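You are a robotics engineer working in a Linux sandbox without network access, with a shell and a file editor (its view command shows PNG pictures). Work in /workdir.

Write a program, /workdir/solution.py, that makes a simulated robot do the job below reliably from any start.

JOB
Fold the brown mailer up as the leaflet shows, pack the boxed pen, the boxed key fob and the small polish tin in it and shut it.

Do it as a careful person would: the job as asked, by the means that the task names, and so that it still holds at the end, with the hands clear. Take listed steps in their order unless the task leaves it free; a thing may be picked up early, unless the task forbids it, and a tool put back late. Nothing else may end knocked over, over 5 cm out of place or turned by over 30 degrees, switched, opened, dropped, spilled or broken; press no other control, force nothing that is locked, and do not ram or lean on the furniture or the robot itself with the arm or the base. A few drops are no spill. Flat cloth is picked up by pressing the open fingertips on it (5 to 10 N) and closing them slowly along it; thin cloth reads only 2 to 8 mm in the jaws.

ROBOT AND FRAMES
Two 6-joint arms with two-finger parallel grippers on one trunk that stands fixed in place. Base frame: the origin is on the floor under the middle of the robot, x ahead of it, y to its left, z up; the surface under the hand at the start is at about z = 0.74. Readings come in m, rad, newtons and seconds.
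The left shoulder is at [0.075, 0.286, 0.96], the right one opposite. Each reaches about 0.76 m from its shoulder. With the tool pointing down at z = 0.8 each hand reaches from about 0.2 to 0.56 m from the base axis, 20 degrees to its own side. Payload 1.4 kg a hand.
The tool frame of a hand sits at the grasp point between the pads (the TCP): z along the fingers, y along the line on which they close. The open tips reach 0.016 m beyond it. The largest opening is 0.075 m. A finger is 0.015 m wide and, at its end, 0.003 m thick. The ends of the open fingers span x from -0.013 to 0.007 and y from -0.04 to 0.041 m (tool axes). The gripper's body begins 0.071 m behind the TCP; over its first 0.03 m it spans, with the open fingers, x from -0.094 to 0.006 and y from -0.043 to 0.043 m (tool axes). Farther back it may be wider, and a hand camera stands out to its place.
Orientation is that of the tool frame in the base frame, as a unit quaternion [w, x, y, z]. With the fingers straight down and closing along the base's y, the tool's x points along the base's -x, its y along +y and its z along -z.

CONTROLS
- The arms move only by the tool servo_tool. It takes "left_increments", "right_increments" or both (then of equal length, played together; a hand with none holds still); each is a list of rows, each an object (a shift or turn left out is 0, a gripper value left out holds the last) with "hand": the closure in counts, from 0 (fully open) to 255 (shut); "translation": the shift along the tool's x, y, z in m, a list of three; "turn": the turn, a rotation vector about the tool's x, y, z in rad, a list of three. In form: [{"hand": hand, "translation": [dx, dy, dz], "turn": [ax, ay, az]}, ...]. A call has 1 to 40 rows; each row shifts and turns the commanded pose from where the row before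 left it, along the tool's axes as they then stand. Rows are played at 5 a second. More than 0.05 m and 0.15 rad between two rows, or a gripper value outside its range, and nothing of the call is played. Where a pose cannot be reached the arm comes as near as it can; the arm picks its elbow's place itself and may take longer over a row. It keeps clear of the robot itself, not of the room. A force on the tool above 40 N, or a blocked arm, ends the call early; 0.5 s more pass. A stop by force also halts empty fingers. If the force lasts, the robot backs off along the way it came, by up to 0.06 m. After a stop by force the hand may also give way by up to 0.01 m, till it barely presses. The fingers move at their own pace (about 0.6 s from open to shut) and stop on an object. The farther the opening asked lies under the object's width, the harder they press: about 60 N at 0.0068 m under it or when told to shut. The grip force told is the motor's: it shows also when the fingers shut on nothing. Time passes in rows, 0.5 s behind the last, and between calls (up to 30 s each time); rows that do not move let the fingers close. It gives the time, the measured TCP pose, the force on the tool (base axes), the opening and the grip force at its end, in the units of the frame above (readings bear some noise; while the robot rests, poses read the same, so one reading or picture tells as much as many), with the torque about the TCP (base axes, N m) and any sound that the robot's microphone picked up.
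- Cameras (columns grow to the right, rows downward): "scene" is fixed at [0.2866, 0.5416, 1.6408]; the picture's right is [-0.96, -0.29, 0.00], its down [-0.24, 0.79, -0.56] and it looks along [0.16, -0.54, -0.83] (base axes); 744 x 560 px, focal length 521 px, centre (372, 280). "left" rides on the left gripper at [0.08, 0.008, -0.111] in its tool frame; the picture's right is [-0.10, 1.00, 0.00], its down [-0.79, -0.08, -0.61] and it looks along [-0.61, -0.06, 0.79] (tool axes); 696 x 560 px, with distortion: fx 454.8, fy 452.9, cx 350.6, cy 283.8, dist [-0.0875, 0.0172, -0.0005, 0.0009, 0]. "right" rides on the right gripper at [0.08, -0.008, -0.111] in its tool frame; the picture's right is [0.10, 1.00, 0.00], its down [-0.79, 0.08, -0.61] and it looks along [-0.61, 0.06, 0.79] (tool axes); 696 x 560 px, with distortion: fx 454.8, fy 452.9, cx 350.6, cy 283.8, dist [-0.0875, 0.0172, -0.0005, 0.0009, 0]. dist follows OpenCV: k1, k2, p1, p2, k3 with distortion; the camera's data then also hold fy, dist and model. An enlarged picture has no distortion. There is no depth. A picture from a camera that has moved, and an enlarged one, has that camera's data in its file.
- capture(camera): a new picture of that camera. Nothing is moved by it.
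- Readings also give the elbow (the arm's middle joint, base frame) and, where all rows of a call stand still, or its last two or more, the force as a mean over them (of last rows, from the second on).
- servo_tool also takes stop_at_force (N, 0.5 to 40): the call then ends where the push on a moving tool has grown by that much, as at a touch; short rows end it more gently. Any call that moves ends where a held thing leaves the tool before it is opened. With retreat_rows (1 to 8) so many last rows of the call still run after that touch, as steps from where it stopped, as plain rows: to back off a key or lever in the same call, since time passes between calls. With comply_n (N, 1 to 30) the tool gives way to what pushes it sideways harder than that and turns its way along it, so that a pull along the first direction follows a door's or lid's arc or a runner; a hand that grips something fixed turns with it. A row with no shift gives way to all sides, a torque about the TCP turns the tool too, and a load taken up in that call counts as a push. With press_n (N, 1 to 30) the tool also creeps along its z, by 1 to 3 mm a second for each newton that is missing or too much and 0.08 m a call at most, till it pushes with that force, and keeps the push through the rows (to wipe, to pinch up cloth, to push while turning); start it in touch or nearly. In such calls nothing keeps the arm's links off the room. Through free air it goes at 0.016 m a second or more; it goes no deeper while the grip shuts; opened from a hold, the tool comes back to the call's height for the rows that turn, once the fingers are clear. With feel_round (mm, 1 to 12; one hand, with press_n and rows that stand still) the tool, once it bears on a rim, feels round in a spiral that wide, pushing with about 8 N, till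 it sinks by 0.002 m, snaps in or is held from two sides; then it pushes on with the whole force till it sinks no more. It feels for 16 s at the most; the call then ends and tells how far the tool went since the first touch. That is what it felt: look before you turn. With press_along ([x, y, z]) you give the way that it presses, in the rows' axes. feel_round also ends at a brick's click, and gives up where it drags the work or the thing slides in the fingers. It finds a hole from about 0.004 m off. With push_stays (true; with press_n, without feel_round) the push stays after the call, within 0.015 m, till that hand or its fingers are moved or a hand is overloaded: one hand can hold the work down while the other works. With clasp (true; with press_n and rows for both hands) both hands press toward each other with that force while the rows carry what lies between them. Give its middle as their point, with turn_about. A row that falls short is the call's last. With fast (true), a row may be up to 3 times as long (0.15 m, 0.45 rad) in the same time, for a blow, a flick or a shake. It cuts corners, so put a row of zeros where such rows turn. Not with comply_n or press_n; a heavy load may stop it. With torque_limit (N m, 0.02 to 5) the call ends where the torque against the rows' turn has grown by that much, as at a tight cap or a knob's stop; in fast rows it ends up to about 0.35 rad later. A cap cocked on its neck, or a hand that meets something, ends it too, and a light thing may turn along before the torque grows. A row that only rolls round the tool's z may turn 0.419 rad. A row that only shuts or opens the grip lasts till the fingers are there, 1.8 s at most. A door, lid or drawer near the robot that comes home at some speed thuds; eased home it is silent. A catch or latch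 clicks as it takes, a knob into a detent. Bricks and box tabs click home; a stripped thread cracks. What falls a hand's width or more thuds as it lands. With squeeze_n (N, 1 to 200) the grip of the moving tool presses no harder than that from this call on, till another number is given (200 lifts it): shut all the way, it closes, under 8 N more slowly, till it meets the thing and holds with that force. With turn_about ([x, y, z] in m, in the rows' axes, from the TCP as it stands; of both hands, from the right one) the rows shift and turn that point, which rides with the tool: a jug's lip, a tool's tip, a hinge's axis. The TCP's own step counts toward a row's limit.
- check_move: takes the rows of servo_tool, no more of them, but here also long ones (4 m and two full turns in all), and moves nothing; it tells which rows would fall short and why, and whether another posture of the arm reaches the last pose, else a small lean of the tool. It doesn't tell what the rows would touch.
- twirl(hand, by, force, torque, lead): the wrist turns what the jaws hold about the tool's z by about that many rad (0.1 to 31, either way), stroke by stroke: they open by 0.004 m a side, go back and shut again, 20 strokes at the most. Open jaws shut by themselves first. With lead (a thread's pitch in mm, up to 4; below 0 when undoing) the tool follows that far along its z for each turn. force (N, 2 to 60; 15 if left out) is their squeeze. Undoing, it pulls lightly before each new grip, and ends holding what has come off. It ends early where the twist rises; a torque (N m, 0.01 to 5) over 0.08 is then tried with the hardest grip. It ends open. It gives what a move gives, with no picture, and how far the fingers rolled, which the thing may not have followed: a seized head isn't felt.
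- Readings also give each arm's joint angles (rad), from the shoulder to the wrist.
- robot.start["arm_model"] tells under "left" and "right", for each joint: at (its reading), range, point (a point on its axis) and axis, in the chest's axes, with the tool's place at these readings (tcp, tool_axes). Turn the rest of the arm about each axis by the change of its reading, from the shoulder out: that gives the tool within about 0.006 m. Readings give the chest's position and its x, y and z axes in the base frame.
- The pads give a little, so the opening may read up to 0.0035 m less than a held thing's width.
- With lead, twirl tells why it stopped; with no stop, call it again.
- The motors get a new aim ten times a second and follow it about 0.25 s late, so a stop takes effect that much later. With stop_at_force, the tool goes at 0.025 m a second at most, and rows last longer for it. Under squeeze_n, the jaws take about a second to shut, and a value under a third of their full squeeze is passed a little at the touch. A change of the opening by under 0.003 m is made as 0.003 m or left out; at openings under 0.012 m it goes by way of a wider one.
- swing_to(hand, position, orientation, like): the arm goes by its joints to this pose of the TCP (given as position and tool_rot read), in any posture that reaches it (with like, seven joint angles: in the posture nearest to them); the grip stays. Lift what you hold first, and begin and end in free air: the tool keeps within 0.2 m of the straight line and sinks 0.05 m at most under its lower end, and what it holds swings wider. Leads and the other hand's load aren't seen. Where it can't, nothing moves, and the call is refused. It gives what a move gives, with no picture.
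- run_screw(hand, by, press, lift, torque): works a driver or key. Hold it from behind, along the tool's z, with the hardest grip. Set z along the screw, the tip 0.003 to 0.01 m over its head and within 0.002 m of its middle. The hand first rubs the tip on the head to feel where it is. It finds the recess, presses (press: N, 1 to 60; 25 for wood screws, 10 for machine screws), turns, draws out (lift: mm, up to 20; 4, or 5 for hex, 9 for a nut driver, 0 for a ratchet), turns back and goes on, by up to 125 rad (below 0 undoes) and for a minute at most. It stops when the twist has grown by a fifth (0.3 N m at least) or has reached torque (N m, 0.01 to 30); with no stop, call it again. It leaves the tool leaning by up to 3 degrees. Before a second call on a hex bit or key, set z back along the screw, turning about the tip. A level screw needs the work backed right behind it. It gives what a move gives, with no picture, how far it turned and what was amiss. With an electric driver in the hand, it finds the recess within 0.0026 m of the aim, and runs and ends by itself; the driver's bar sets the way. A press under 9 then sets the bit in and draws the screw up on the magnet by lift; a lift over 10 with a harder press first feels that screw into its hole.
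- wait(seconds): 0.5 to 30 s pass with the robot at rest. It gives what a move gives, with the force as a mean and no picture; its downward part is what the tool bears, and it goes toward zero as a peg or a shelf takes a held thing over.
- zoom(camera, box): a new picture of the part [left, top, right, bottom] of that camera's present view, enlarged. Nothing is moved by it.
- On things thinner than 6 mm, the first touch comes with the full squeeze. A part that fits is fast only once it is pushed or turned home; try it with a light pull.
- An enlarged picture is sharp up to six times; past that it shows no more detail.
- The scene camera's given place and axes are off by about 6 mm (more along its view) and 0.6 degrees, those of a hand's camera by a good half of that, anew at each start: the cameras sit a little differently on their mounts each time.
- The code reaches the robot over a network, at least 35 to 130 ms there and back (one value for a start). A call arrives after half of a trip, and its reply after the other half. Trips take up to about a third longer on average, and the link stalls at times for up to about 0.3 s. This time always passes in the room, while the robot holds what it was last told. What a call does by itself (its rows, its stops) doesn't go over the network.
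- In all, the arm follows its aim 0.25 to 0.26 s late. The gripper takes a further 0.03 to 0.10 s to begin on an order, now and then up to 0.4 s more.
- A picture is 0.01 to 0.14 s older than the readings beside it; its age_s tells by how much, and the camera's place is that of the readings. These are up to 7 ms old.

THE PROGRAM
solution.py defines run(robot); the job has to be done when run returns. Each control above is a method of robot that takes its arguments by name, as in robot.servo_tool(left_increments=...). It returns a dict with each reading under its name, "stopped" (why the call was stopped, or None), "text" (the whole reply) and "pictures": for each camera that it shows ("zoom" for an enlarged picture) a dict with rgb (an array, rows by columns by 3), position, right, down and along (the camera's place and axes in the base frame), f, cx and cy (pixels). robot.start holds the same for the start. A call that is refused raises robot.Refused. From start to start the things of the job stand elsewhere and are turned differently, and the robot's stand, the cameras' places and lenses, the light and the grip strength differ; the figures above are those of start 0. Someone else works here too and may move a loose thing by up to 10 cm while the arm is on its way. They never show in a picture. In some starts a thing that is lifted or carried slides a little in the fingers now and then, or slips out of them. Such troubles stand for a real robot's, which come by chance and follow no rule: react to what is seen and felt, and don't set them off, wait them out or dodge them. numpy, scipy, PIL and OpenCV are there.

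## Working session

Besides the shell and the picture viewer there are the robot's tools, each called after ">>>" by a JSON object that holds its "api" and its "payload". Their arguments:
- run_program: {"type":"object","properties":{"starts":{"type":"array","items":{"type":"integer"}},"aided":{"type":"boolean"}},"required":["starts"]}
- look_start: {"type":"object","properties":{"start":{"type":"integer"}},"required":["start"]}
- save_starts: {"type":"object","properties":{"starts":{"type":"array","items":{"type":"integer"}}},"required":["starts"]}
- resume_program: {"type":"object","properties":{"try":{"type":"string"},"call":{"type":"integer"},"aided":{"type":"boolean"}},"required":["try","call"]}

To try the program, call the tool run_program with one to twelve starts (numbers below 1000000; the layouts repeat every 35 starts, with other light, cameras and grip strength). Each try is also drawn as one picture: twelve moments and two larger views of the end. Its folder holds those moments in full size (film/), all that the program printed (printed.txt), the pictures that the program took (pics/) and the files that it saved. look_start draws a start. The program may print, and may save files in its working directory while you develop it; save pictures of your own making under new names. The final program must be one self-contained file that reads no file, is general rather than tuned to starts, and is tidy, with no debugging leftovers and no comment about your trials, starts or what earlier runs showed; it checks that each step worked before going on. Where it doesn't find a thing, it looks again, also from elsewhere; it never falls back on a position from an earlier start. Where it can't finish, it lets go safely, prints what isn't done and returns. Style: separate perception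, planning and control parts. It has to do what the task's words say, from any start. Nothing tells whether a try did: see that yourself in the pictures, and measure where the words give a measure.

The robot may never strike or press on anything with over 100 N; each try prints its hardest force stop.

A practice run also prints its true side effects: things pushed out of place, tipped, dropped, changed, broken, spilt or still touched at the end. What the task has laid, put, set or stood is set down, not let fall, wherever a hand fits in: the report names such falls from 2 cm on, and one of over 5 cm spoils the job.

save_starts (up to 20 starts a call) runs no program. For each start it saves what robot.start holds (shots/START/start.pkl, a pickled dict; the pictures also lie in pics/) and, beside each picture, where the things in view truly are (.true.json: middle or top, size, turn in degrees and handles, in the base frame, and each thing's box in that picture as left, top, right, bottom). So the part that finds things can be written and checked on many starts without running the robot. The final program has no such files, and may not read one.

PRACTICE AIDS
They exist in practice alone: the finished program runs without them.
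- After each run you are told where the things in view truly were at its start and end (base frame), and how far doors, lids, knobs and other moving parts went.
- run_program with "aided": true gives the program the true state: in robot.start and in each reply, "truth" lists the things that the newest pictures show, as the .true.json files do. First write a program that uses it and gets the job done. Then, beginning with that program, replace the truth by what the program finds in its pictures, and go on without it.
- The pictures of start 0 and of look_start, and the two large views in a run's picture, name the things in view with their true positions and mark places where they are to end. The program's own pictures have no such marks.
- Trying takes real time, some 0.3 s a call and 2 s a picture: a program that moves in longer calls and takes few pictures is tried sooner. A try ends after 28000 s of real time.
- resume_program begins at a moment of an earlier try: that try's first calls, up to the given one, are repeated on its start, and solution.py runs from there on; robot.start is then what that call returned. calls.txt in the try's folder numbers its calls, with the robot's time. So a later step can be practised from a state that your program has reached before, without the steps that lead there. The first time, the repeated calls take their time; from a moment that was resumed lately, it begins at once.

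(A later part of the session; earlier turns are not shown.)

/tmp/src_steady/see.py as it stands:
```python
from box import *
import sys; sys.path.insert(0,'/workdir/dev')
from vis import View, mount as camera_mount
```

```bash
cd /workdir; sed -n 400,775p src/moves.py
```

```text
        super().__init__(hand, world, f'{hand} outer wall', f'{hand} inner wall', 228)
        self.touch = carried(self.name) + [f'{hand} front ear', f'{hand} back ear']
        self.thrust = 0.2 * world.place[:3, 0] - Z
        pitch, skew, x = grid((42, 45, 48), (-6, 0, 6), (0.015, 0.025))
        self.turn = world.place[:3, :3] @ rot(Z, skew * DEG) @ rot(Y, -pitch * DEG) @ axes(-Z, -X)
        self.spot = np.c_[x, np.full(len(x), 0.228 * SIGN[hand]), 0 * x]
        self.liking = -0.01 * np.abs(pitch - 45) - 0.03 * np.abs(skew) + 5 * x

    def at(self, world, off=0.0):
        frame = world.frames()[self.carrier]
        direction = frame[:3, 2]
        corner = tip_against(self.turn, apply(frame, self.spot) - direction * off, direction, 0.0015)
        return corner @ shift(Y * SIGN[self.hand] * (OPEN / 2 + 0.0015))

    def astride(self, height=0.006):
        """Where the fingers close on the double wall, with the heel so far above it."""
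        heel = self.spot * X + [-0.06, 0.1 * SIGN[self.hand], HEIGHT + CARD + height]
        return pose(self.turn, apply(self.world.place, heel)) @ shift(-HEEL)

    def clear(self, world):
        return shift(turned(world.frames()[self.carrier], Y * SIGN[self.hand] * 0.035)) @ self.at(world, 0.018)

    def exits(self):
        return self.world,

    def worlds(self):
        return [self.loaded(angle) for angle in self.angles()]

    def stations(self):
        done = self.loaded(270)
        aimed = aimed_for(self.world.chains[self.hand], self.astride(0), self.thrust * LOCKING[-1], HEEL)
        return super().stations() + [Station(self.astride(), OPEN, done, self.touch, 0.11),
                                     Station(aimed, 0, done.emptied(), ['table'], 0.5),
                                     Station(shift(Z * 0.075) @ self.astride(), 0.05, done)]


class Wing(Sweep):
    """One of the open fingers turns a lid wing in until the jaws can squeeze it flat on the lid."""
    varied = ('turn', 'side', 'spot', 'liking')
    width, follow, reach = OPEN, np.zeros(3), 0.06

    def __init__(self, hand, world):
        name = f'{hand} lid wing'
        super().__init__(hand, world, name, name, 128)
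        self.touch = [name]
        pitch, skew, self.side = grid(np.arange(0, 56, 5), (-8, 0, 8), (1, -1))
        inward = axes(-Y * SIGN[hand], np.outer(self.side, -X * SIGN[hand]))
        self.turn = world.frames()['lid'][:3, :3] @ rot(X, skew * DEG) @ rot(Z, -pitch * SIGN[hand] * DEG) @ inward
        self.side = np.sign(self.turn[:, :, 1] @ world.frames()['lid'][:3, 2])
        self.spot = np.tile([0.192, 0.139 * SIGN[hand], 0], (len(pitch), 1))
        self.liking = -0.004 * pitch - 0.02 * np.abs(skew)

    def loaded(self, angle):
        sway = 13 * self.bent(angle) * np.cos(angle * DEG) * np.interp(angle, (self.end, 160), (1, 0))
        return self.world.but(folds={self.name: angle, 'lid': self.world.folds['lid'] + sway})

    def relaxed(self, angle, share=1):
        world = self.loaded(angle + share * (95 - angle))
        return world.but(folds={'lid': world.folds['lid'] * (1 - share) + self.world.folds['lid'] * share})

    def at(self, world, off=0.0, width=OPEN):
        frame = world.frames()[self.carrier]
        corner = tip_against(self.turn, apply(frame, self.spot) - frame[:3, 2] * off, frame[:3, 2], 0.0015)
        return corner @ shift(-Y * np.asarray(self.side)[..., None] * (width / 2 + 0.0015))

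    def clear(self, world):
        return self.at(world, 0.016) @ shift(-Z * 0.035)

    def squeezing(self):
        """Poses and openings with which the jaws close on wing and lid."""
        widths = np.linspace(OPEN, 0.012, 8)
        angles = np.linspace(self.end, 172, 8)
        return [self.at(self.loaded(angle), 0, width) for angle, width in zip(angles, widths)], widths

    def stations(self):
        flat = Station(self.squeezing()[0][-1], 0.012, self.loaded(172), [self.name, 'lid'], 0.09)
        return super().stations() + [flat]


class Flap(Sweep):
    """The fingers take the tuck flap by its faces and bend it while the lid leans back."""
    varied = ('grasp', 'spot', 'liking')
    width, reach = 0.04, 0.05

    def __init__(self, hand, world, end=120, recline=-60):
        super().__init__(hand, world, 'tuck flap', 'tuck flap', end)
        self.touch, self.recline = ['tuck flap'], recline - world.folds['lid']
        skew, facing, y = grid(np.arange(-45, 46, 15), (1, -1), (-0.04, 0, 0.04))
        self.grasp = rot(Z, skew * DEG) @ axes(-X, facing[:, None] * Y)
        self.spot = np.c_[np.full(len(y), 0.28), y, np.full(len(y), CARD / 2)]
        self.liking = -0.002 * np.abs(skew) - 2 * np.abs(y)

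    @property
    def turn(self):
        return self.at(self.world)[..., :3, :3]

    def loaded(self, angle):
        share = (angle - self.start) / (self.end - self.start)
        return self.world.but(folds={self.name: angle, 'lid': self.world.folds['lid'] + share * self.recline})

    def relaxed(self, angle, share=1):
        world = super().relaxed(angle, share)
        bend = world.folds['lid'] - self.world.folds['lid']
        return world.but(folds={'lid': world.folds['lid'] - share * 0.55 * bend})

    def at(self, world, off=0.0):
        return world.frames()[self.carrier] @ pose(self.grasp, self.spot) @ shift(-Z * (TIP + off))

    def clear(self, world):
        return self.at(world, 0.055)

    def push(self, angle):
        return -3 * self.bent(angle) * self.loaded(angle).frames()['lid'][:3, 2]


PITCHES = np.arange(-52.5, 53, 7.5)


def grasp_on_item(pitch):
    """Pose of the tool in the frame of the item that it holds across."""
    turn = rot(X, pitch * DEG) @ axes(-Z, Y)
    return pose(turn, np.multiply.outer(0.003 + 0.005 * np.abs(turn[..., 2, 0]), Z)) @ shift(-Z * TIP)


class Take(Move):
    """The fingers close across an item. One that is hard to reach is taken askew and turns as they close."""
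    varied = ('pitch', 'tools', 'liking')

    def __init__(self, hand, world, name):
        self.hand, self.world, self.name, across = hand, world, name, ITEMS[name][0]
        self.width = min(across + 0.034, OPEN)
        yaws, skews = (np.arange(0, 360, 15), [0]) if name == 'tin' else ((0, 180), (-30, -15, 0, 15, 30))
        self.pitch, yaw, skew, tilt = grid(PITCHES, yaws, skews, (-14, -7, 0, 7, 14))
        raised = np.outer(np.abs(np.sin(tilt * DEG)) * (across / 2 + 0.006), Z)
        turn = rot(Z, (yaw + skew) * DEG) @ rot(Y, tilt * DEG)
        self.tools = world.things[name].frame @ pose(turn, raised) @ grasp_on_item(self.pitch)
        self.liking = -0.002 * np.abs(self.pitch) - 0.015 * np.abs(skew) - 0.03 * np.abs(tilt)

    def above(self, height=0.05):
        return shift(Z * height) @ self.tools @ shift(-Z * height / 3)

    def stations(self):
        world = self.world.without(self.name)
        return [Station(self.tools, self.width, world, ['board', 'table', 'floor'], 0.03),
                Station(self.above(), self.width, self.world)]


def free_spots(world, name):
    """Where an item may be set down, as x, y, turn and liking: the pen at the back, the others side by side."""
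    xs, ys, yaws = {'fob': (np.arange(-0.016, 0.031, 0.002), (-0.044, -0.036, -0.028, 0.028, 0.036, 0.044), (0, 180)),
                    'pen': (np.arange(0.024, 0.035, 0.002), (-0.006, 0, 0.006), (0, 180)),
                    'tin': (np.arange(-0.02, 0.029, 0.004), np.arange(-0.05, 0.051, 0.01), np.arange(0, 360, 30))}[name]
    x, y, yaw = grid(xs, ys, yaws)
    outlines = apply(world.place, outline_of_item(name) + np.c_[x, y, 0 * x + 0.01][:, None])
    room = np.min([world.things[other].distance(outlines).min(1) for other in world.packed() if other != name]
                  + [np.full(len(x), 0.01)], 0)
    liking = 25 * room + {'pen': 60 * x - 10 * np.abs(y), 'fob': 10 * np.abs(y), 'tin': 0}[name]
    return np.c_[x, y, yaw, liking][room > 0.002]


class Put(Move):
    """The hand sets the item that it holds down in the mailer."""
    varied = ('pitch', 'put', 'liking')

    def __init__(self, hand, world, name, pitches, likings=0):
        self.hand, self.world, self.name, across = hand, world.without(name), name, ITEMS[name][0]
        spots, self.width = free_spots(world, name), across + 0.006
        tilts = (-20, -10, 0, 10, 20) if name == 'tin' else np.arange(-30, 31, 5)
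        which, tilt, raised, where = grid(range(len(pitches)), tilts, (0.005, 0.013), range(len(spots)))
        x, y, yaw, liking = spots[where].T
        raised = np.maximum(raised, np.abs(np.sin(tilt * DEG)) * (across / 2 + 0.003) + 0.002)
        self.put = world.place @ pose(rot(Z, yaw * DEG) @ rot(Y, tilt * DEG), np.c_[x, y, CARD + raised])
        self.pitch = np.asarray(pitches)[which]
        self.liking = liking + np.broadcast_to(likings, len(pitches))[which] - 0.003 * np.abs(tilt) - 15 * raised

    def at(self, height=0.0):
        """The way in leans towards the front, clear of the lid."""
        return shift(height * (Z - 0.25 * self.world.place[:3, 0])) @ self.put @ grasp_on_item(self.pitch)

    def cargo(self):
        return apply(inv(grasp_on_item(self.pitch)), outline_of_item(self.name, 16))

    def stations(self):
        return [Station(self.at(height), self.width, self.world, ['floor', 'table']) for height in (0, 0.03, 0.095)]


class Shut(Move):
    """The open fingers come down astride the fold between lid and tuck flap, and lead the flap into the box.

    The rear fingertip bears so near the lid's crease that it outweighs the flap's push, and the box stays put."""
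    varied = ('lean', 'facing', 'first', 'upright', 'spot', 'liking')
    reach, rear, flap, tucked = 0.048, 0.0726, 115, 63

    def __init__(self, hand, world):
        self.hand, self.world = hand, world
        self.lean, self.facing, self.first, self.upright, y = grid(
            np.arange(-52.5, 53, 7.5), (1, -1), (0, 10, 20), (-10, -5, 0), (-0.02, 0, 0.02))
        self.spot = np.outer(y, Y)
        self.liking = -0.003 * np.abs(self.lean) - 0.002 * self.first - 0.03 * self.upright - 3 * np.abs(y)

    def state(self, lid, flap):
        return self.world.but(folds={'lid': lid, 'tuck flap': flap})

    def states(self):
        """Lid angle, flap angle, and how far the rear finger stands off the lid, all along the move."""
        lid, flap = self.world.folds['lid'], self.world.folds['tuck flap']
        over = max(lid + 4, 21)
        return np.array([(lid, flap, 1), (lid + 0.3 * (over - lid), flap + 9, 1), (over, flap + 17, 1),
                         (over + 4, flap + 27, 0), (max(over + 6, 33), 100, 0), (max(over + 8, 41), self.flap, 0),
                         (54, self.flap, 0), (self.tucked, self.flap - 2, 0)])

    def holding(self, front, pitch, width):
        """Pose of the hand with its front fingertip at that point."""
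        turn = rot(Y, -pitch * DEG)
        tips = pose(turn @ rot(X, self.lean * DEG) @ axes(-Z, np.multiply.outer(self.facing, Y)), front + self.spot)
        return self.world.place @ shift(turn[..., 0] * np.asarray(width)[..., None] / 2) @ tips @ shift(-Z * TIP)

    def at(self, lid, flap, apart):
        """Tool pose and opening with a fingertip on each side of the fold."""
        frames = panel_frames(self.state(lid, flap).folds)
        front = apply(frames['tuck flap'], PANELS['tuck flap'].hinge * X + X * self.reach)
        early = np.interp(lid + flap, (40, 90), (1, 0))
        pitch = np.maximum(early * self.first + (1 - early) * self.upright, lid - 51)
        closing, normal = turned(rot(Y, -pitch * DEG), X), frames['lid'][:3, 2]
        chord = (apply(frames['lid'], X * 0.2) - front) @ normal / (closing @ normal)
        width = np.minimum(chord + apart * (OPEN - chord), OPEN)
        return self.holding(front, pitch, width), width

    def pressing(self, lid, rear, pitch=3):
        """Pose of the open hand whose rear fingertip bears on the lid so far behind the fold."""
        tip = apply(panel_frames(self.state(lid, 90).folds)['lid'], (PANELS['tuck flap'].hinge - rear) * X)
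        return self.holding(tip - rot(Y, -pitch * DEG) @ X * OPEN, pitch, OPEN)

    def clear(self):
        behind = -self.world.frames()['tuck flap'][:3, 2] * 0.02
        return shift(behind + Z * 0.02) @ self.at(*self.states()[0])[0]

    def away(self):
        return shift(Z * 0.07) @ self.pressing(90, 0.04) @ shift(-Z * 0.04)

    def stations(self):
        touch = ['lid', 'tuck flap', 'front wall']
        leading = [(*self.at(*state), self.state(*state[:2])) for state in self.states()]
        return ([Station(tools, np.mean(width), world, touch, 0.06) for tools, width, world in leading]
                + [Station(self.pressing(lid, rear), OPEN, self.state(lid, 92), touch, 0.06)
                   for lid, rear in ((80, self.rear), (90, 0.04))]
                + [Station(self.clear(), OPEN, self.world), Station(self.away(), OPEN, self.state(90, 90))])


def ranked(move, others=None):
    """The possible candidates, best first, with their merits."""
    merits = rate(move.hand, move.stations(), others)
    for spread in move.refinements:
        move = move.pick(np.argsort(-merits - move.liking)[:30]).scattered(spread)
        merits = rate(move.hand, move.stations(), others)
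    order = np.argsort(-merits - move.liking)
    order = order[merits[order] > GOOD_ENOUGH]
    return move.pick(order), merits[order]


def best(moves, others=None):
    """The best candidate of any of the moves and its merit, or None."""
    found = [(move.pick(0), merits[0]) for move, merits in (ranked(move, others) for move in moves) if len(merits)]
    return max(found, key=lambda each: each[1] + each[0].liking, default=(None, -1))


def best_pair(move, holder, tries=14):
    """The best candidates of a move and of the other hand's hold that keep clear of each other, and their merit."""
    move, merits = ranked(move)
    if not len(merits):
        return None, None, -np.inf
    holder, hold_merits = ranked(holder)
    result, top = (None, None, -np.inf), -np.inf
    if len(hold_merits):
        some = np.unique(np.geomspace(1, len(hold_merits), 500).astype(int) - 1)
        holder, hold_merits = holder.pick(some), hold_merits[some]
        held = np.array([station.spheres(holder.hand, ...) for station in holder.stations()[:2]])
        for k in np.unique(np.geomspace(1, len(merits), tries).astype(int) - 1):
            one = move.pick(k)
            if merits[k] + one.liking + holder.liking.max() <= top:
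                break
            both = np.minimum(np.minimum(hold_merits, merits[k]), merit(apart(held, one.swept()).min(0)))
            scores = np.where(both > GOOD_ENOUGH, both + holder.liking + one.liking - holder.strain(one), -np.inf)
            if scores.max() > top:
                top, result = scores.max(), (one, holder.pick(scores.argmax()), scores.max())
    return result


class Gaze(Move):
    """The hand's camera looks at a point from free air."""
    varied = ('tools', 'liking')

    def __init__(self, hand, world, point, mount, width, distances=(0.24, 0.3), steepest=60):
        turns = orientations(steepest, 15)
        which, distance = grid(range(len(turns)), distances)
        cameras = pose(turns[which] @ rot(X, -0.12), point - turns[which][:, :, 2] * distance[:, None])
        self.hand, self.world, self.width, self.tools = hand, world, width, cameras @ inv(mount)
        self.liking = np.zeros(len(which))

    def stations(self):
        return [Station(tools, self.width, self.world) for tools in (self.tools, self.tools @ shift(Z * 0.03))]


FLOOR_SPOTS = [(x, y) for x in (-0.03, -0.01, 0.01, 0.03) for y in (-0.08, -0.03, 0.03, 0.08)]


def side_spots(hand):
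    return [(x, y * SIGN[hand]) for x in (-0.04, -0.02, 0, 0.02, 0.04) for y in (0.125, 0.145, 0.165)]


def free_edges(name):
    """Who may take a wall by which edge: hand, panel, spots on its edge and the way outward there."""
    if name == 'back wall':
        return [('left', 'left lid wing', [(0.2372, 0.112), (0.2345, 0.1195)], (0.94, 0.34))]
    if name == 'front wall':
        return [(hand, name, [(-0.1315, y) for y in (-0.075, -0.04, 0.04, 0.075)], (-1, 0)) for hand in HANDS]
    side = name.split()[0]
    return [(side, f'{side} inner wall', [(x, 0.249 * SIGN[side]) for x in (0, -0.03, 0.03)], (0, SIGN[side]))]


def wall_moves(world, name, peak):
    """The next moves towards bending a wall to the peak angle, each with the spots where the other hand may hold."""
    options = []
    for hand, carrier, spots, outward in free_edges(name):
        raised = apply(world.frames()[carrier], np.r_[spots[0], 0])[2] - TABLE
        if raised < GAP_TO_HOOK:
            end, width, holds = 42 if carrier == name else 30, OPEN, FLOOR_SPOTS
        elif 'outer' in name:
            end, width, holds = peak, OPEN, FLOOR_SPOTS
        elif world.folds[name] < 22:
            end, width, holds = 90, OPEN, FLOOR_SPOTS
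        else:
            end, width, holds = peak, 0.032, FLOOR_SPOTS + side_spots(OTHER[hand])
        options.append((Hook(hand, world, name, carrier, end, spots, outward, width), holds))
    return options


def rocking_moves(world):
    """How one hand rocks the blank, the other props the front wall, and the first then presses the floor down."""
    plans = []
    for hand in HANDS:
        rock, quality = best([Rock(hand, world.but())])
        if rock:
            prop = Prop(OTHER[hand], rock)
            prop = prop.pick(rate(prop.hand, prop.stations()[:1], rock.swept()) > GOOD_ENOUGH)
            spots = [(x, y) for x, y in FLOOR_SPOTS if abs(x) < 0.02]
            prop, holder, score = best_pair(prop, Press(hand, prop.worlds(), spots))
            plans += [(min(quality + 0.5, score), rock, prop, holder)] if prop else []
    if not plans:
        raise Trouble('no way to get under the front wall')
    return max(plans, key=lambda plan: plan[0])[1:]


def ear_moves(world, name, peak):
    side = name.split()[0]
    return [(Ear(side, world, name, peak), FLOOR_SPOTS + side_spots(OTHER[side]))]


def places_between(first, last, count):
    ends = [(*place[:2, 3], heading(place)) for place in (first, last)]
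    return on_table(*np.linspace(*ends, count).T)


def drag_presses(world, goal):
    """A press for each hand with which the two drag the mailer to the goal."""
    worlds = [world.but(place) for place in places_between(world.place, goal, 3)]
    presses, others = {}, None
    for hand in HANDS[::-1]:
        spots = [(x, y * SIGN[hand]) for x in (0, 0.035) for y in (0.07, 0.14, 0.21)]
        presses[hand], _ = best([Press(hand, worlds, spots, [-abs(abs(y) - 0.14) - x for x, y in spots])], others)
        if presses[hand] is None:
            raise Trouble(f'the {hand} hand cannot drag the mailer')
        others = presses[hand].swept()
    return presses
```

```bash
cd /workdir; cat src/ctl.py
```

```text
from moves import *
from see import *
# ======================================================================================================================
# Control of the arms
# ======================================================================================================================

LINK_MASSES = ((1, 0.9, 0.08, 1.09), (2, 0.8, 0.2, 1.27), (3, 0.47, 0.38, 1.3), (4, 0.4, 0.42, 1.284),
               (5, 0.7, 0.48, 1.28))
PLAY = np.array([0.15, 0.11, 0.05, 0.04, 0.13, 0.14]) * DEG
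DROOP = np.array([0, 0.003, 0.003, 0, 0, 0])


class Arm:
    """Turns true tool poses into commands for soft joints with friction, and readings into true tool poses."""
    contact = Z * TIP

    def __init__(self, hand, chain, reply):
        self.hand, self.chain, self.nominal = hand, chain, Chain(hand)
        self.mount, self.load, self.opening = camera_mount(hand), np.zeros(3), OPEN
        self.lead, self.slack = np.zeros(6), np.zeros(6)
        self.motors = np.delete(reply[f'{hand}_joint angles'], 2)
        self.read(reply)
        self.command, self.goal = self.reading, self.tool

    def read(self, reply):
        w, x, y, z = reply[f'{self.hand}_tool_rot']
        self.reading = pose(Rotation.from_quat([x, y, z, w]).as_matrix(), reply[f'{self.hand}_position'])
        self.width = reply[f'{self.hand}_width']
        motors = np.delete(reply[f'{self.hand}_joint angles'], 2)
        tool, weights = self.nominal.tool(motors), np.repeat([4, 0.8], 3)
        error = np.r_[self.reading[:3, 3] - tool[:3, 3], rotvec(self.reading[:3, :3] @ tool[:3, :3].T)]
        jacobian = self.nominal.jacobian(motors) * weights[:, None]
        motors = motors + np.linalg.solve(jacobian.T @ jacobian + np.eye(6), jacobian.T @ (error * weights))
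        moved = motors - self.motors
        self.slack = np.clip(self.slack + np.where(np.abs(moved) > 0.0015, moved / PLAY, 0), -1, 1)
        self.motors = motors

    def relax(self):
        """Take the present pose for the goal, with no load."""
        self.load, self.lead = np.zeros(3), np.zeros(6)
        self.goal = self.tool

    def weight(self, joints):
        """Torque of the arm's own weight on each joint."""
        links, (points, directions) = self.nominal.links(joints), self.nominal.joint_lines(joints)
        torque = np.zeros(6)
        for k, mass, x, z in LINK_MASSES:
            levers = apply(links[k], [x, 0.3 * self.chain.sign, z]) - points[:k + 1]
            torque[:k + 1] -= 9.81 * mass * np.cross(directions[:k + 1], levers)[:, 2]
        return torque

    def friction(self, joints):
        """How far each joint's aim has to lead it before it moves."""
        return np.array([7, 2.3 * abs(self.weight(joints)[1]), 19, 14, 15, 15]) * 1e-3

    def effort(self, force, joints=None):
        return self.chain.effort(self.motors if joints is None else joints, force, self.contact)

    @property
    def joints(self):
        return self.motors + FLEX * (self.weight(self.motors) - self.effort(self.load)) - PLAY * self.slack

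    @property
    def tool(self):
        return self.chain.tool(self.joints)

    def spheres(self):
        return arm_spheres(self.chain, self.chain.solve(self.goal)[0], self.opening)

    def aims(self, path, forces):
        """Aims for the motors that take the tool along the path while it pushes with the forces."""
        aims, previous = [], self.chain.solve(self.goal)[0]
        for joints, force in zip(self.chain.solve(np.array(path))[0], forces):
            self.lead, previous = np.clip(self.lead + (joints - previous) / 0.002, -1, 1), joints
            aims.append(joints + self.lead * (self.friction(joints) + PLAY) - FLEX * self.weight(joints) - DROOP
                        + self.effort(force, joints) * (1 / GAINS + FLEX))
        self.goal, self.load = path[-1], np.array(forces[-1], float)
        return aims

    def felt(self):
        """The force with which the fingertips push, from how far the moving joints trail their aims."""
        friction = self.friction(self.motors)
        trailing = self.nominal.solve(self.command)[0] + DROOP - self.motors - self.slack * friction
        yielding = self.effort(np.eye(3)) / GAINS[:, None]
        return np.linalg.lstsq(yielding / friction[:, None], trailing / friction, rcond=None)[0]

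    def give(self, direction):
        """How far the fingertips yield along the direction for each newton."""
        return self.effort(direction) ** 2 @ (1 / GAINS + FLEX)

    def nudge(self):
        """An aim that takes each joint the rest of its way to the goal."""
        aim, friction = self.nominal.solve(self.command)[0], self.friction(self.motors)
        error = self.chain.solve(self.goal)[0] - self.joints
        way, off = np.sign(error), np.abs(error) > np.repeat([0.0015, 0.004], 3)
        still = self.motors + self.effort(self.load) / GAINS
        self.lead = np.where(off, way, self.lead)
        return np.where(off, still + way * np.maximum((aim - still) * way, 0.85 * friction) + 0.8 * error, aim)


class Body:
    """Both arms and the cameras."""

    def __init__(self, robot, world):
        self.robot, self.world = robot, world
        self.arms = {hand: Arm(hand, world.chains[hand], robot.start) for hand in HANDS}
        self.clicks = 0

    def call(self, name, **arguments):
        try:
            return getattr(self.robot, name)(**arguments)
        except self.robot.Refused as refusal:
            raise Trouble(f'{name} was refused: {refusal}') from refusal

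    def drive(self, name, **arguments):
        reply = self.call(name, **arguments)
        for arm in self.arms.values():
            arm.read(reply)
        self.clicks += str(reply.get('heard', '')).count('click')
        return reply

    def send(self, aims, widths=(), again=True, **options):
        """Play lists of motor aims and of openings, all equally long, by hand."""
        widths, steps = dict(widths), {hand: [] for hand in aims}
        previous = {hand: self.arms[hand].nominal.solve(self.arms[hand].command)[0] for hand in aims}
        for k in range(len(next(iter(aims.values())))):
            aim = {hand: np.clip(aims[hand][k], LOWEST + 0.005, HIGHEST - 0.005) for hand in aims}
            for parts in range(1, 40):
                tools = {hand: self.arms[hand].nominal.tool(np.linspace(previous[hand], aim[hand], parts + 1))
                         for hand in aims}
                if all(np.all(np.less(gap(*pair), (0.048, 0.145))) for way in tools.values() for pair in zip(way, way[1:])):
                    break
            for hand in aims:
                steps[hand] += [(tool, widths[hand][k] if hand in widths else None) for tool in tools[hand][1:]]
            previous = aim
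        for first in range(0, len(next(iter(steps.values()))), 40):
            rows = {f'{hand}_increments': [self.row(self.arms[hand], *step) for step in steps[hand][first:first + 40]]
                    for hand in aims}
            reply = self.drive('servo_tool', **rows, **options)
            short = [f'{key}: {value}' for key, value in reply.items() if 'out of reach' in key]
            if reply['stopped'] or short:
                wanted = {hand: [self.arms[hand].nominal.solve(self.arms[hand].command)[0]] for hand in aims}
                near = all(gap(self.arms[hand].command, self.arms[hand].reading)[0] < 0.05 for hand in aims)
                for hand in aims:
                    self.regain(hand)
                if again and near and not reply['stopped']:
                    self.send(wanted, again=False)
                    continue
                for hand in aims:
                    self.arms[hand].relax()
                raise Trouble(reply['stopped'] or short[0])

    @staticmethod
    def row(arm, tool, width):
        step, arm.command = untwist(inv(arm.command) @ tool), tool
        row = {'translation': step[:3].tolist(), 'turn': step[3:].tolist()}
        if width is not None:
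            row['hand'], arm.opening = int(round(255 * (1 - width / OPEN))), width
        return row

    def regain(self, hand):
        """After a call that ended early or fell short, make the commanded pose a known one again."""
        arm = self.arms[hand]
        arm.command = arm.reading
        x, y, z, w = Rotation.from_matrix(arm.command[:3, :3]).as_quat()
        with suppress(Trouble):
            self.drive('swing_to', hand=hand, position=arm.command[:3, 3].tolist(), orientation=[w, x, y, z])

    def follow(self, hand, path, force=(0, 0, 0), width=None, **options):
        """Move through the poses, one a row; force and width are one value or one for each pose."""
        aims = self.arms[hand].aims(path, np.broadcast_to(force, (len(path), 3)))
        self.send({hand: aims}, {} if width is None else {hand: np.broadcast_to(width, len(path))}, **options)

    def go(self, hand, *tools, step=0.01, **options):
        self.follow(hand, line(self.arms[hand].goal, tools, step), **options)

    def bear(self, hand, force):
        """Change the tool's push gradually."""
        arm = self.arms[hand]
        self.follow(hand, [arm.goal] * 3, np.linspace(arm.load, force, 4)[1:])

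    def grip(self, hand, width, **options):
        arm = self.arms[hand]
        self.follow(hand, [arm.goal] * 4, arm.load, width, **options)

    def pinch(self, hand, squeeze, rows=6):
        """Shut the fingers with that force."""
        arm = self.arms[hand]
        self.follow(hand, [arm.goal] * rows, arm.load, 0, squeeze_n=squeeze)
        arm.opening = arm.width

    def settle(self, hand, tolerance=0.0015, tries=3):
        arm = self.arms[hand]
        for _ in range(tries):
            if gap(arm.tool @ shift(Z * TIP), arm.goal @ shift(Z * TIP))[0] > tolerance:
                self.send({hand: [arm.nudge()]})

    def travel(self, hand, tool, width=None, cargo=()):
        """Go to a pose through free air."""
        arm, others = self.arms[hand], self.arms[OTHER[hand]].spheres()
        start, goal = arm.chain.solve(np.array([arm.goal, tool]))[0]
        legs = route(self.world, hand, start, goal, max(width or 0, arm.opening), others, cargo)
        joints = np.concatenate([np.r_[leg[:-2:2], leg[-2:]] for leg in legs])
        self.follow(hand, list(arm.chain.tool(joints)), width=width)

    def look(self, camera):
        return View(self.call('capture', camera=camera)['pictures'][camera])

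    def zoom(self, camera, box):
        return View(self.call('zoom', camera=camera, box=[int(edge) for edge in box])['pictures']['zoom'])
```

```bash
cd /workdir; cat src/job.py
```

```text
from ctl import *
from vis import find_blank, fit_flat, find_tips, fit_mount
# ======================================================================================================================
# The job
# ======================================================================================================================

PARKED = {'left': pose(rot(Z, 0.9) @ rot(Y, -0.3) @ axes(-Z, -X), [0.29, 0.58, 0.97]),
          'right': pose(rot(Z, -0.2) @ rot(Y, -0.3) @ axes(-Z, -X), [0.36, -0.4, 0.97])}


def fit_chain(chain, mount, sightings):
    """Joint offsets and base pose that best explain where the camera was seen to be."""
    spread = np.repeat([0.015, 0.05, 0.012, 0.008], 3)
    joints, cameras, weights = map(np.array, zip(*sightings))

    def misfit(values):
        chain.offset = values[:6] * spread[:6]
        chain.base = shift(chain.points[0]) @ twist(values[6:] * spread[6:]) @ shift(-chain.points[0])
        errors = inv(cameras) @ chain.tool(joints) @ mount
        errors = np.c_[errors[:, :3, 3], rotvec(errors[:, :3, :3])]
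        return np.r_[values, (weights @ errors[..., None]).ravel()]

    return misfit(least_squares(misfit, np.zeros(12), loss='soft_l1', f_scale=2, max_nfev=30).x)[12:].reshape(-1, 6)


class Job:
    def __init__(self, robot):
        self.world = World()
        self.body = Body(robot, self.world)
        self.arms = self.body.arms

    def park(self, hand):
        self.body.travel(hand, PARKED[hand])

    def calibrate(self, hand):
        arm, place = self.arms[hand], self.world.place
        options = [ranked(Gaze(hand, self.world, apply(place, [x, y * SIGN[hand], 0]), arm.mount, OPEN, steepest=45),
                          self.arms[OTHER[hand]].spheres())
                   for x, y in ((0, 0.1), (0.12, 0.06), (0, -0.05))]
        tools = np.concatenate([gaze.tools[merits > 0.8] for gaze, merits in options])
        joints = arm.chain.solve(tools)[0] * [1.5, 1.5, 1.5, 1, 1, 0.6]
        chosen = [np.linalg.norm(joints - joints.mean(0), axis=1).argmin()]
        while len(chosen) < 7:
            chosen.append(np.linalg.norm(joints[:, None] - joints[chosen], axis=2).min(1).argmax())
        views, postures = [], []
        for k in sorted(chosen, key=lambda k: joints[k, 5]):
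            self.body.travel(hand, tools[k], OPEN)
            views.append(self.body.look(hand))
            postures.append(arm.joints)
        arm.mount = fit_mount(views[0], find_tips(views, hand), hand)
        for coarse in (True, False):
            sightings, info = [], []
            for view, joints in zip(views, postures):
                camera, weight, _, count, share = fit_flat(view, inv(place) @ arm.chain.tool(joints) @ arm.mount, coarse,
                                                           (14, 9, 6, 4, 3, 3) if coarse else (8, 5, 3, 3))
                info.append((count, round(float(share), 2)))
                if count > 50 and share > 0.6:
                    spread = np.linalg.inv(weight + np.eye(6)) + np.diag(np.repeat([0.0007, 0.002], 3) ** 2)
                    sightings.append((joints, place @ camera, np.linalg.cholesky(np.linalg.inv(spread)).T))
            errors = fit_chain(arm.chain, arm.mount, sightings)
        print(hand, info, np.linalg.norm(errors, axis=1), arm.chain.offset / DEG)
        arm.goal = arm.tool
        self.park(hand)

    holder = None

    def make_room(self, move):
        """Park the other arm if it is in the way of the move."""
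        other = OTHER[move.hand]
        if apart(move.swept(), self.arms[other].spheres()).min() < 0.015:
            self.park(other)

    def press(self, press, force, raised=0.0):
        """Press the mailer on the table, where it may be raised so far."""
        body, hand, place = self.body, press.hand, press.worlds[0].place
        body.travel(hand, shift(Z * raised) @ press.clear(place), 0)
        body.go(hand, press.at(place, raised + 0.006))
        body.settle(hand, 0.003, 1)
        body.go(hand, press.at(place, -0.001), step=0.003)
        body.bear(hand, -Z * force)

    def lift_off(self, hand):
        lifted = shift(Z * 0.01) @ self.arms[hand].goal
        self.body.bear(hand, np.zeros(3))
        self.body.go(hand, lifted, lifted @ shift(-Z * 0.04))

    def let_go(self):
        holder, self.holder = self.holder, None
        if holder:
            self.lift_off(holder.hand)

    def drag(self, goal):
        self.let_go()
        presses = drag_presses(self.world, goal)
        for press in presses.values():
            self.tell(press)
            self.make_room(press)
            self.press(press, 5)
        start = self.world.place
        count = int(max(gap(start @ shift(Y * y), goal @ shift(Y * y))[0] for y in (-0.2, 0.2)) / 0.008) + 4
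        aims = {}
        for hand, press in presses.items():
            path = [press.at(place, -0.001) for place in places_between(start, goal, count)]
            pull = 2 * unit(path[-1][:3, 3] - path[0][:3, 3]) - 5 * Z
            aims[hand] = self.arms[hand].aims(path + path[-1:], [pull] * count + [-5 * Z])
        self.body.send(aims)
        self.world.place = goal
        for hand in HANDS:
            self.lift_off(hand)

    def brace(self, options):
        """Choose among the moves, and hold the mailer for it unless the present hold will do."""
        if self.holder:
            hand = self.holder.hand
            held, contact = self.holder.swept()[:2], self.holder.stations()[1].contact
            usable = [move for move, spots in options if move.hand != hand and tuple(self.holder.spot[:2]) in spots
                      and min(world.clearance(held[1], *contact) for world in move.worlds()) > 0.006]
            move, quality = best(usable, held)
            if move and quality - self.holder.strain(move) > 0.3:
                return move
        pairs = [best_pair(move, Press(OTHER[move.hand], move.worlds(), spots)) for move, spots in options]
        move, holder, quality = max(pairs, key=lambda pair: pair[2])
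        if move is None:
            raise Trouble(f'no way to fold the {options[0][0].name}')
        self.let_go()
        self.tell(holder, quality)
        self.make_room(holder)
        self.press(holder, HOLDING)
        self.holder = holder
        return move

    def crease(self, name, moves, least, aim):
        """Bend a panel until it stays at the least angle or more."""
        peak = aim / KEPT_SHARE + ELASTIC
        for _ in range(7):
            if self.world.folds[name] >= least:
                return
            move = self.brace(moves(self.world, name, peak))
            self.tell(move)
            self.fold(move)
            self.sync(move.hand)
            if move.end == peak:
                peak = min(peak + max(aim - self.world.folds[name] - 2, 0) / KEPT_SHARE, peak + 20, 178)
        raise Trouble(f'the {name} does not stay folded')

    def prop_front(self):
        """Give the front wall a first bend, so that a finger can get behind it."""
        body, world, level = self.body, self.world, self.world.place
        self.let_go()
        rock, prop, holder = rocking_moves(world)
        for move in (rock, prop, holder):
            self.tell(move)
        self.make_room(rock)
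        self.engage(rock)
        self.sweep(rock)
        world.place = prop.lifted.place
        body.travel(prop.hand, prop.clear(prop.world), prop.width)
        body.go(prop.hand, prop.at(prop.world, 0.015), prop.at(prop.world))
        body.settle(prop.hand)
        self.note('under', prop)
        self.withdraw(rock, rock.end)
        world.place = rocked(rock.world, 10).place
        self.press(holder, HOLDING, 0.015)
        world.place, self.holder = level, holder
        self.note('pressed', prop)
        body.bear(prop.hand, prop.push(prop.start))
        self.withdraw(prop, self.sweep(prop))

    def sweep(self, move):
        """Follow the panel's arc in stages; returns the angle at which the finger stopped."""
        arm, angles = self.arms[move.hand], [move.start]
        while (left := abs(move.end - angles[-1])) > 1e-6:
            angles.append(angles[-1] + move.way * min(0.008 / np.linalg.norm(move.lever(angles[-1])) / DEG, 6, left))
        for stage in np.array_split(angles[1:], len(angles) // (16 if move.on_table else 6) + 1):
            self.body.follow(move.hand, [move.at(move.loaded(angle)) for angle in stage], [move.push(angle) for angle in stage])
            error = apply(arm.tool, Z * TIP) - apply(arm.goal, Z * TIP)
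            self.note('stage', move)
            if isinstance(move, Hook) and error @ move.inward(stage[-1]) > 0.012 or np.linalg.norm(error) > 0.028:
                return stage[-1]
            ahead = move.ahead(stage[-1])
            missing = -(error @ ahead) / arm.give(ahead)
            move.stiffer = np.clip(move.stiffer + 0.7 * missing / move.resistance(stage[-1]), 0.5, 2.2)
        if move.end > 100:
            self.body.settle(move.hand, 0.003, 2)
            self.note('settled', move)
        return move.end

    def engage(self, move):
        """Bring the finger to the panel."""
        body, hand = self.body, move.hand
        body.travel(hand, move.clear(move.world), move.width)
        near, there = move.at(move.world, 0.015), move.at(move.world)
        if move.on_table:
            body.go(hand, shift(Z * 0.005) @ near)
            body.settle(hand)
            body.go(hand, shift(-Z * 0.002) @ near, step=0.003)
            body.bear(hand, -2 * Z)
            body.go(hand, shift(-Z * 0.002) @ there, step=0.003, force=-2 * Z)
            body.bear(hand, move.push(move.start) - Z)
        else:
            body.go(hand, near)
            body.settle(hand, 0.002, 2)
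            body.go(hand, there, step=0.004)
            body.bear(hand, move.push(move.start))
        self.note('in', move)

    def withdraw(self, move, peak):
        """Let the panel spring back, and take the finger away."""
        shares, rest = np.linspace(0, 1, 9)[1:], move.relaxed(peak)
        self.body.follow(move.hand, [move.at(move.relaxed(peak, share)) for share in shares],
                         [move.push(peak) * (1 - share) ** 2 for share in shares])
        self.body.go(move.hand, move.at(rest, 0.016), move.clear(rest))
        self.world.folds = rest.folds
        self.note('off', move)

    def fold(self, move):
        self.engage(move)
        self.withdraw(move, self.sweep(move))

    def plan(self, move):
        """The best candidate of the move that keeps clear of the other arm where it is."""
        move, _ = best([move], self.arms[OTHER[move.hand]].spheres())
        self.tell(move)
        return move

    def tug(self, hand, wall, meanwhile):
        """Hold a wall upright by its ear while the other hand does something."""
        body = self.body
        move = self.plan(Tug(hand, self.world, wall))
        body.travel(hand, move.clear(move.world), move.width)
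        body.settle(hand, 0.003, 1)
        body.go(hand, move.at(move.world))
        body.pinch(hand, 20)
        self.note('grasp %.4f' % self.arms[hand].width, move)
        body.bear(hand, -6 * Z)
        angles = np.linspace(move.start, move.end, 8)
        body.follow(hand, [move.at(move.loaded(angle)) for angle in angles], [move.push(angle) for angle in angles])
        self.note('drawn', move)
        meanwhile()
        body.bear(hand, np.zeros(3))
        body.grip(hand, move.width, squeeze_n=200)
        body.go(hand, move.clear(move.loaded(move.end)))
        self.sync(hand)
        self.note('off', move)

    def roll(self, move):
        """Roll an inner wall over the ears and pinch the double wall."""
        body, side, arm = self.body, move.hand, self.arms[move.hand]
        self.engage(move)
        if self.sweep(move) != move.end:
            raise Trouble(f'the {side} inner wall is stuck')
        body.go(side, move.astride(0.004), step=0.005)
        body.grip(side, 0.032)
        body.settle(side, 0.002)
        self.world.folds = move.loaded(270).folds
        for _ in range(30):
            body.pinch(side, 60, 12)
            self.note('pinch %.4f' % arm.width, move)
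            if arm.width < 0.01:
                return
        raise Trouble(f'the {side} inner wall does not go down')

    def lock(self, move):
        """Press the pinched double wall down until its tabs click into the floor."""
        body, side, arm = self.body, move.hand, self.arms[move.hand]
        clicks, arm.contact, outward = body.clicks, HEEL, 3 * SIGN[side] * self.world.place[:3, 1]
        body.bear(side, outward)
        body.grip(side, 0.013)
        body.go(side, move.astride(-0.002), step=0.003, force=outward)
        for force in LOCKING:
            if body.clicks == clicks or force < 20:
                body.bear(side, outward + move.thrust * force)
                self.note('press %d %.4f' % (force, arm.width), move)
        body.bear(side, np.zeros(3))
        arm.contact = Z * TIP
        if body.clicks == clicks:
            raise Trouble(f'the tabs of the {side} wall do not click')

    def clamp(self, clamp):
        body, hand, place = self.body, clamp.hand, clamp.worlds[0].place
        body.travel(hand, clamp.clear(place), clamp.width)
        body.settle(hand, 0.003, 1)
        body.go(hand, clamp.at(place, 0.02), clamp.at(place))
        body.settle(hand, 0.002, 1)
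        body.pinch(hand, 25)
        body.bear(hand, -6 * Z)
        self.holder = clamp

    def unclamp(self):
        clamp, self.holder = self.holder, None
        self.body.bear(clamp.hand, np.zeros(3))
        self.body.grip(clamp.hand, clamp.width, squeeze_n=200)
        self.body.go(clamp.hand, clamp.at(self.world.place, 0.02), clamp.clear(self.world.place))

    def fold_wing(self, move):
        body, hand = self.body, move.hand
        self.engage(move)
        if self.sweep(move) == move.end:
            path, widths = move.squeezing()
            body.follow(hand, path, width=widths)
            self.note('squeezing', move)
            body.pinch(hand, 20)
            self.note('squeezed %.4f' % self.arms[hand].width, move)
            body.follow(hand, path[::-1], width=widths[::-1], squeeze_n=200)
        self.withdraw(move, move.end)

    def fold_flap(self, move):
        body, hand = self.body, move.hand
        body.travel(hand, move.clear(move.world), move.width)
        body.settle(hand, 0.003, 1)
        body.go(hand, move.at(move.world))
        body.pinch(hand, 25)
        self.note('grasp %.4f' % self.arms[hand].width, move)
        angles = np.linspace(move.start, move.end, 24)
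        for stage in np.array_split(angles, 4):
            body.follow(hand, [move.at(move.loaded(angle)) for angle in stage], [move.push(angle) for angle in stage])
            self.note('stage', move)
        shares, rest = np.linspace(0, 1, 9)[1:], move.relaxed(move.end)
        body.follow(hand, [move.at(move.relaxed(move.end, share)) for share in shares])
        body.grip(hand, move.width, squeeze_n=200)
        body.go(hand, move.clear(rest))
        self.world.folds = rest.folds
        self.note('off', move)

    def take(self, move):
        body, hand = self.body, move.hand
        body.travel(hand, move.above(), move.width)
        body.settle(hand, 0.002, 2)
        self.sync(hand, False)
        body.go(hand, move.above(0.012))
        body.settle(hand, 0.002, 2)
        body.go(hand, move.tools, step=0.004)
        body.settle(hand, 0.002, 1)
        body.pinch(hand, 10, 9)
        self.note('grasp %.4f' % self.arms[hand].width, move)
        del self.world.things[move.name]
        body.go(hand, move.above(), shift(Z * 0.03) @ move.above())
        self.sync(hand, False)

    def put(self, move):
        body, hand = self.body, move.hand
        body.travel(hand, move.at(0.095), cargo=move.cargo())
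        self.sync(hand, False)
        for height in (0.06, 0.02, 0):
            body.go(hand, move.at(height), step=0.006)
            body.settle(hand, 0.002, 2)
            self.note('down %.4f' % self.arms[hand].width, move)
        body.grip(hand, move.width, squeeze_n=200)
        body.go(hand, move.at(0.03), move.at(0.095))
        put = inv(self.world.place) @ move.put
        self.world.things[move.name] = Slab.item(move.name, self.world.place @ pose(rot(Z, heading(put)), [*put[:2, 3], CARD]))

    def pack(self, name):
        take, merits = ranked(Take('right', self.world.but(), name))
        pitches, first = np.unique(take.pitch, return_index=True)
        put = self.plan(Put('right', self.world.but(), name, pitches, (merits + take.liking)[first]))
        take = take.pick(first[list(pitches).index(put.pitch)])
        print(take.pitch, take.liking, (inv(self.world.place) @ put.put)[:3] * [10, 10, 10, 1e3])
        self.take(take)
        self.put(put)

    def lead(self, move, first, last):
        """Take lid and flap from one state to the next."""
        states = np.linspace(first, last, 7)[1:]
        tools, widths = zip(*(move.at(*state) for state in states))
        forces = np.outer(np.interp(states[:, 1], (60, 115), (0, 1)), 1.5 * self.world.place[:3, 0] - 3 * Z) - Z
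        self.body.follow(move.hand, list(tools), forces, widths)
        self.body.settle(move.hand, 0.003, 2 if last[1] > 90 else 1)
        self.world.folds = move.state(*last[:2]).folds
        self.note('stage %.4f %s' % (self.arms[move.hand].width, last[:2]), move)

    def shut(self, move):
        body, hand, states = self.body, move.hand, move.states()
        body.travel(hand, move.clear(), OPEN)
        body.settle(hand, 0.003, 1)
        body.go(hand, move.at(*states[0])[0])
        self.note('in', move)
        for first, last in zip(states, states[1:]):
            self.lead(move, first, last)
        for angle in (70, 82):
            body.go(hand, move.pressing(angle, move.rear), step=0.002, force=-6 * Z, width=OPEN)
            self.note('down', move)
        body.bear(hand, np.zeros(3))
        body.go(hand, shift(Z * 0.025) @ move.pressing(78, move.rear), shift(Z * 0.025) @ move.pressing(78, 0.04))
        self.note('lifted', move)
        body.go(hand, move.pressing(90, 0.04), step=0.004)
        for force in (6, 12):
            body.bear(hand, -force * Z)
            self.note('press', move)
        body.bear(hand, np.zeros(3))
        body.go(hand, shift(Z * 0.03) @ move.pressing(90, 0.04), move.away())
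        self.note('off', move)
```

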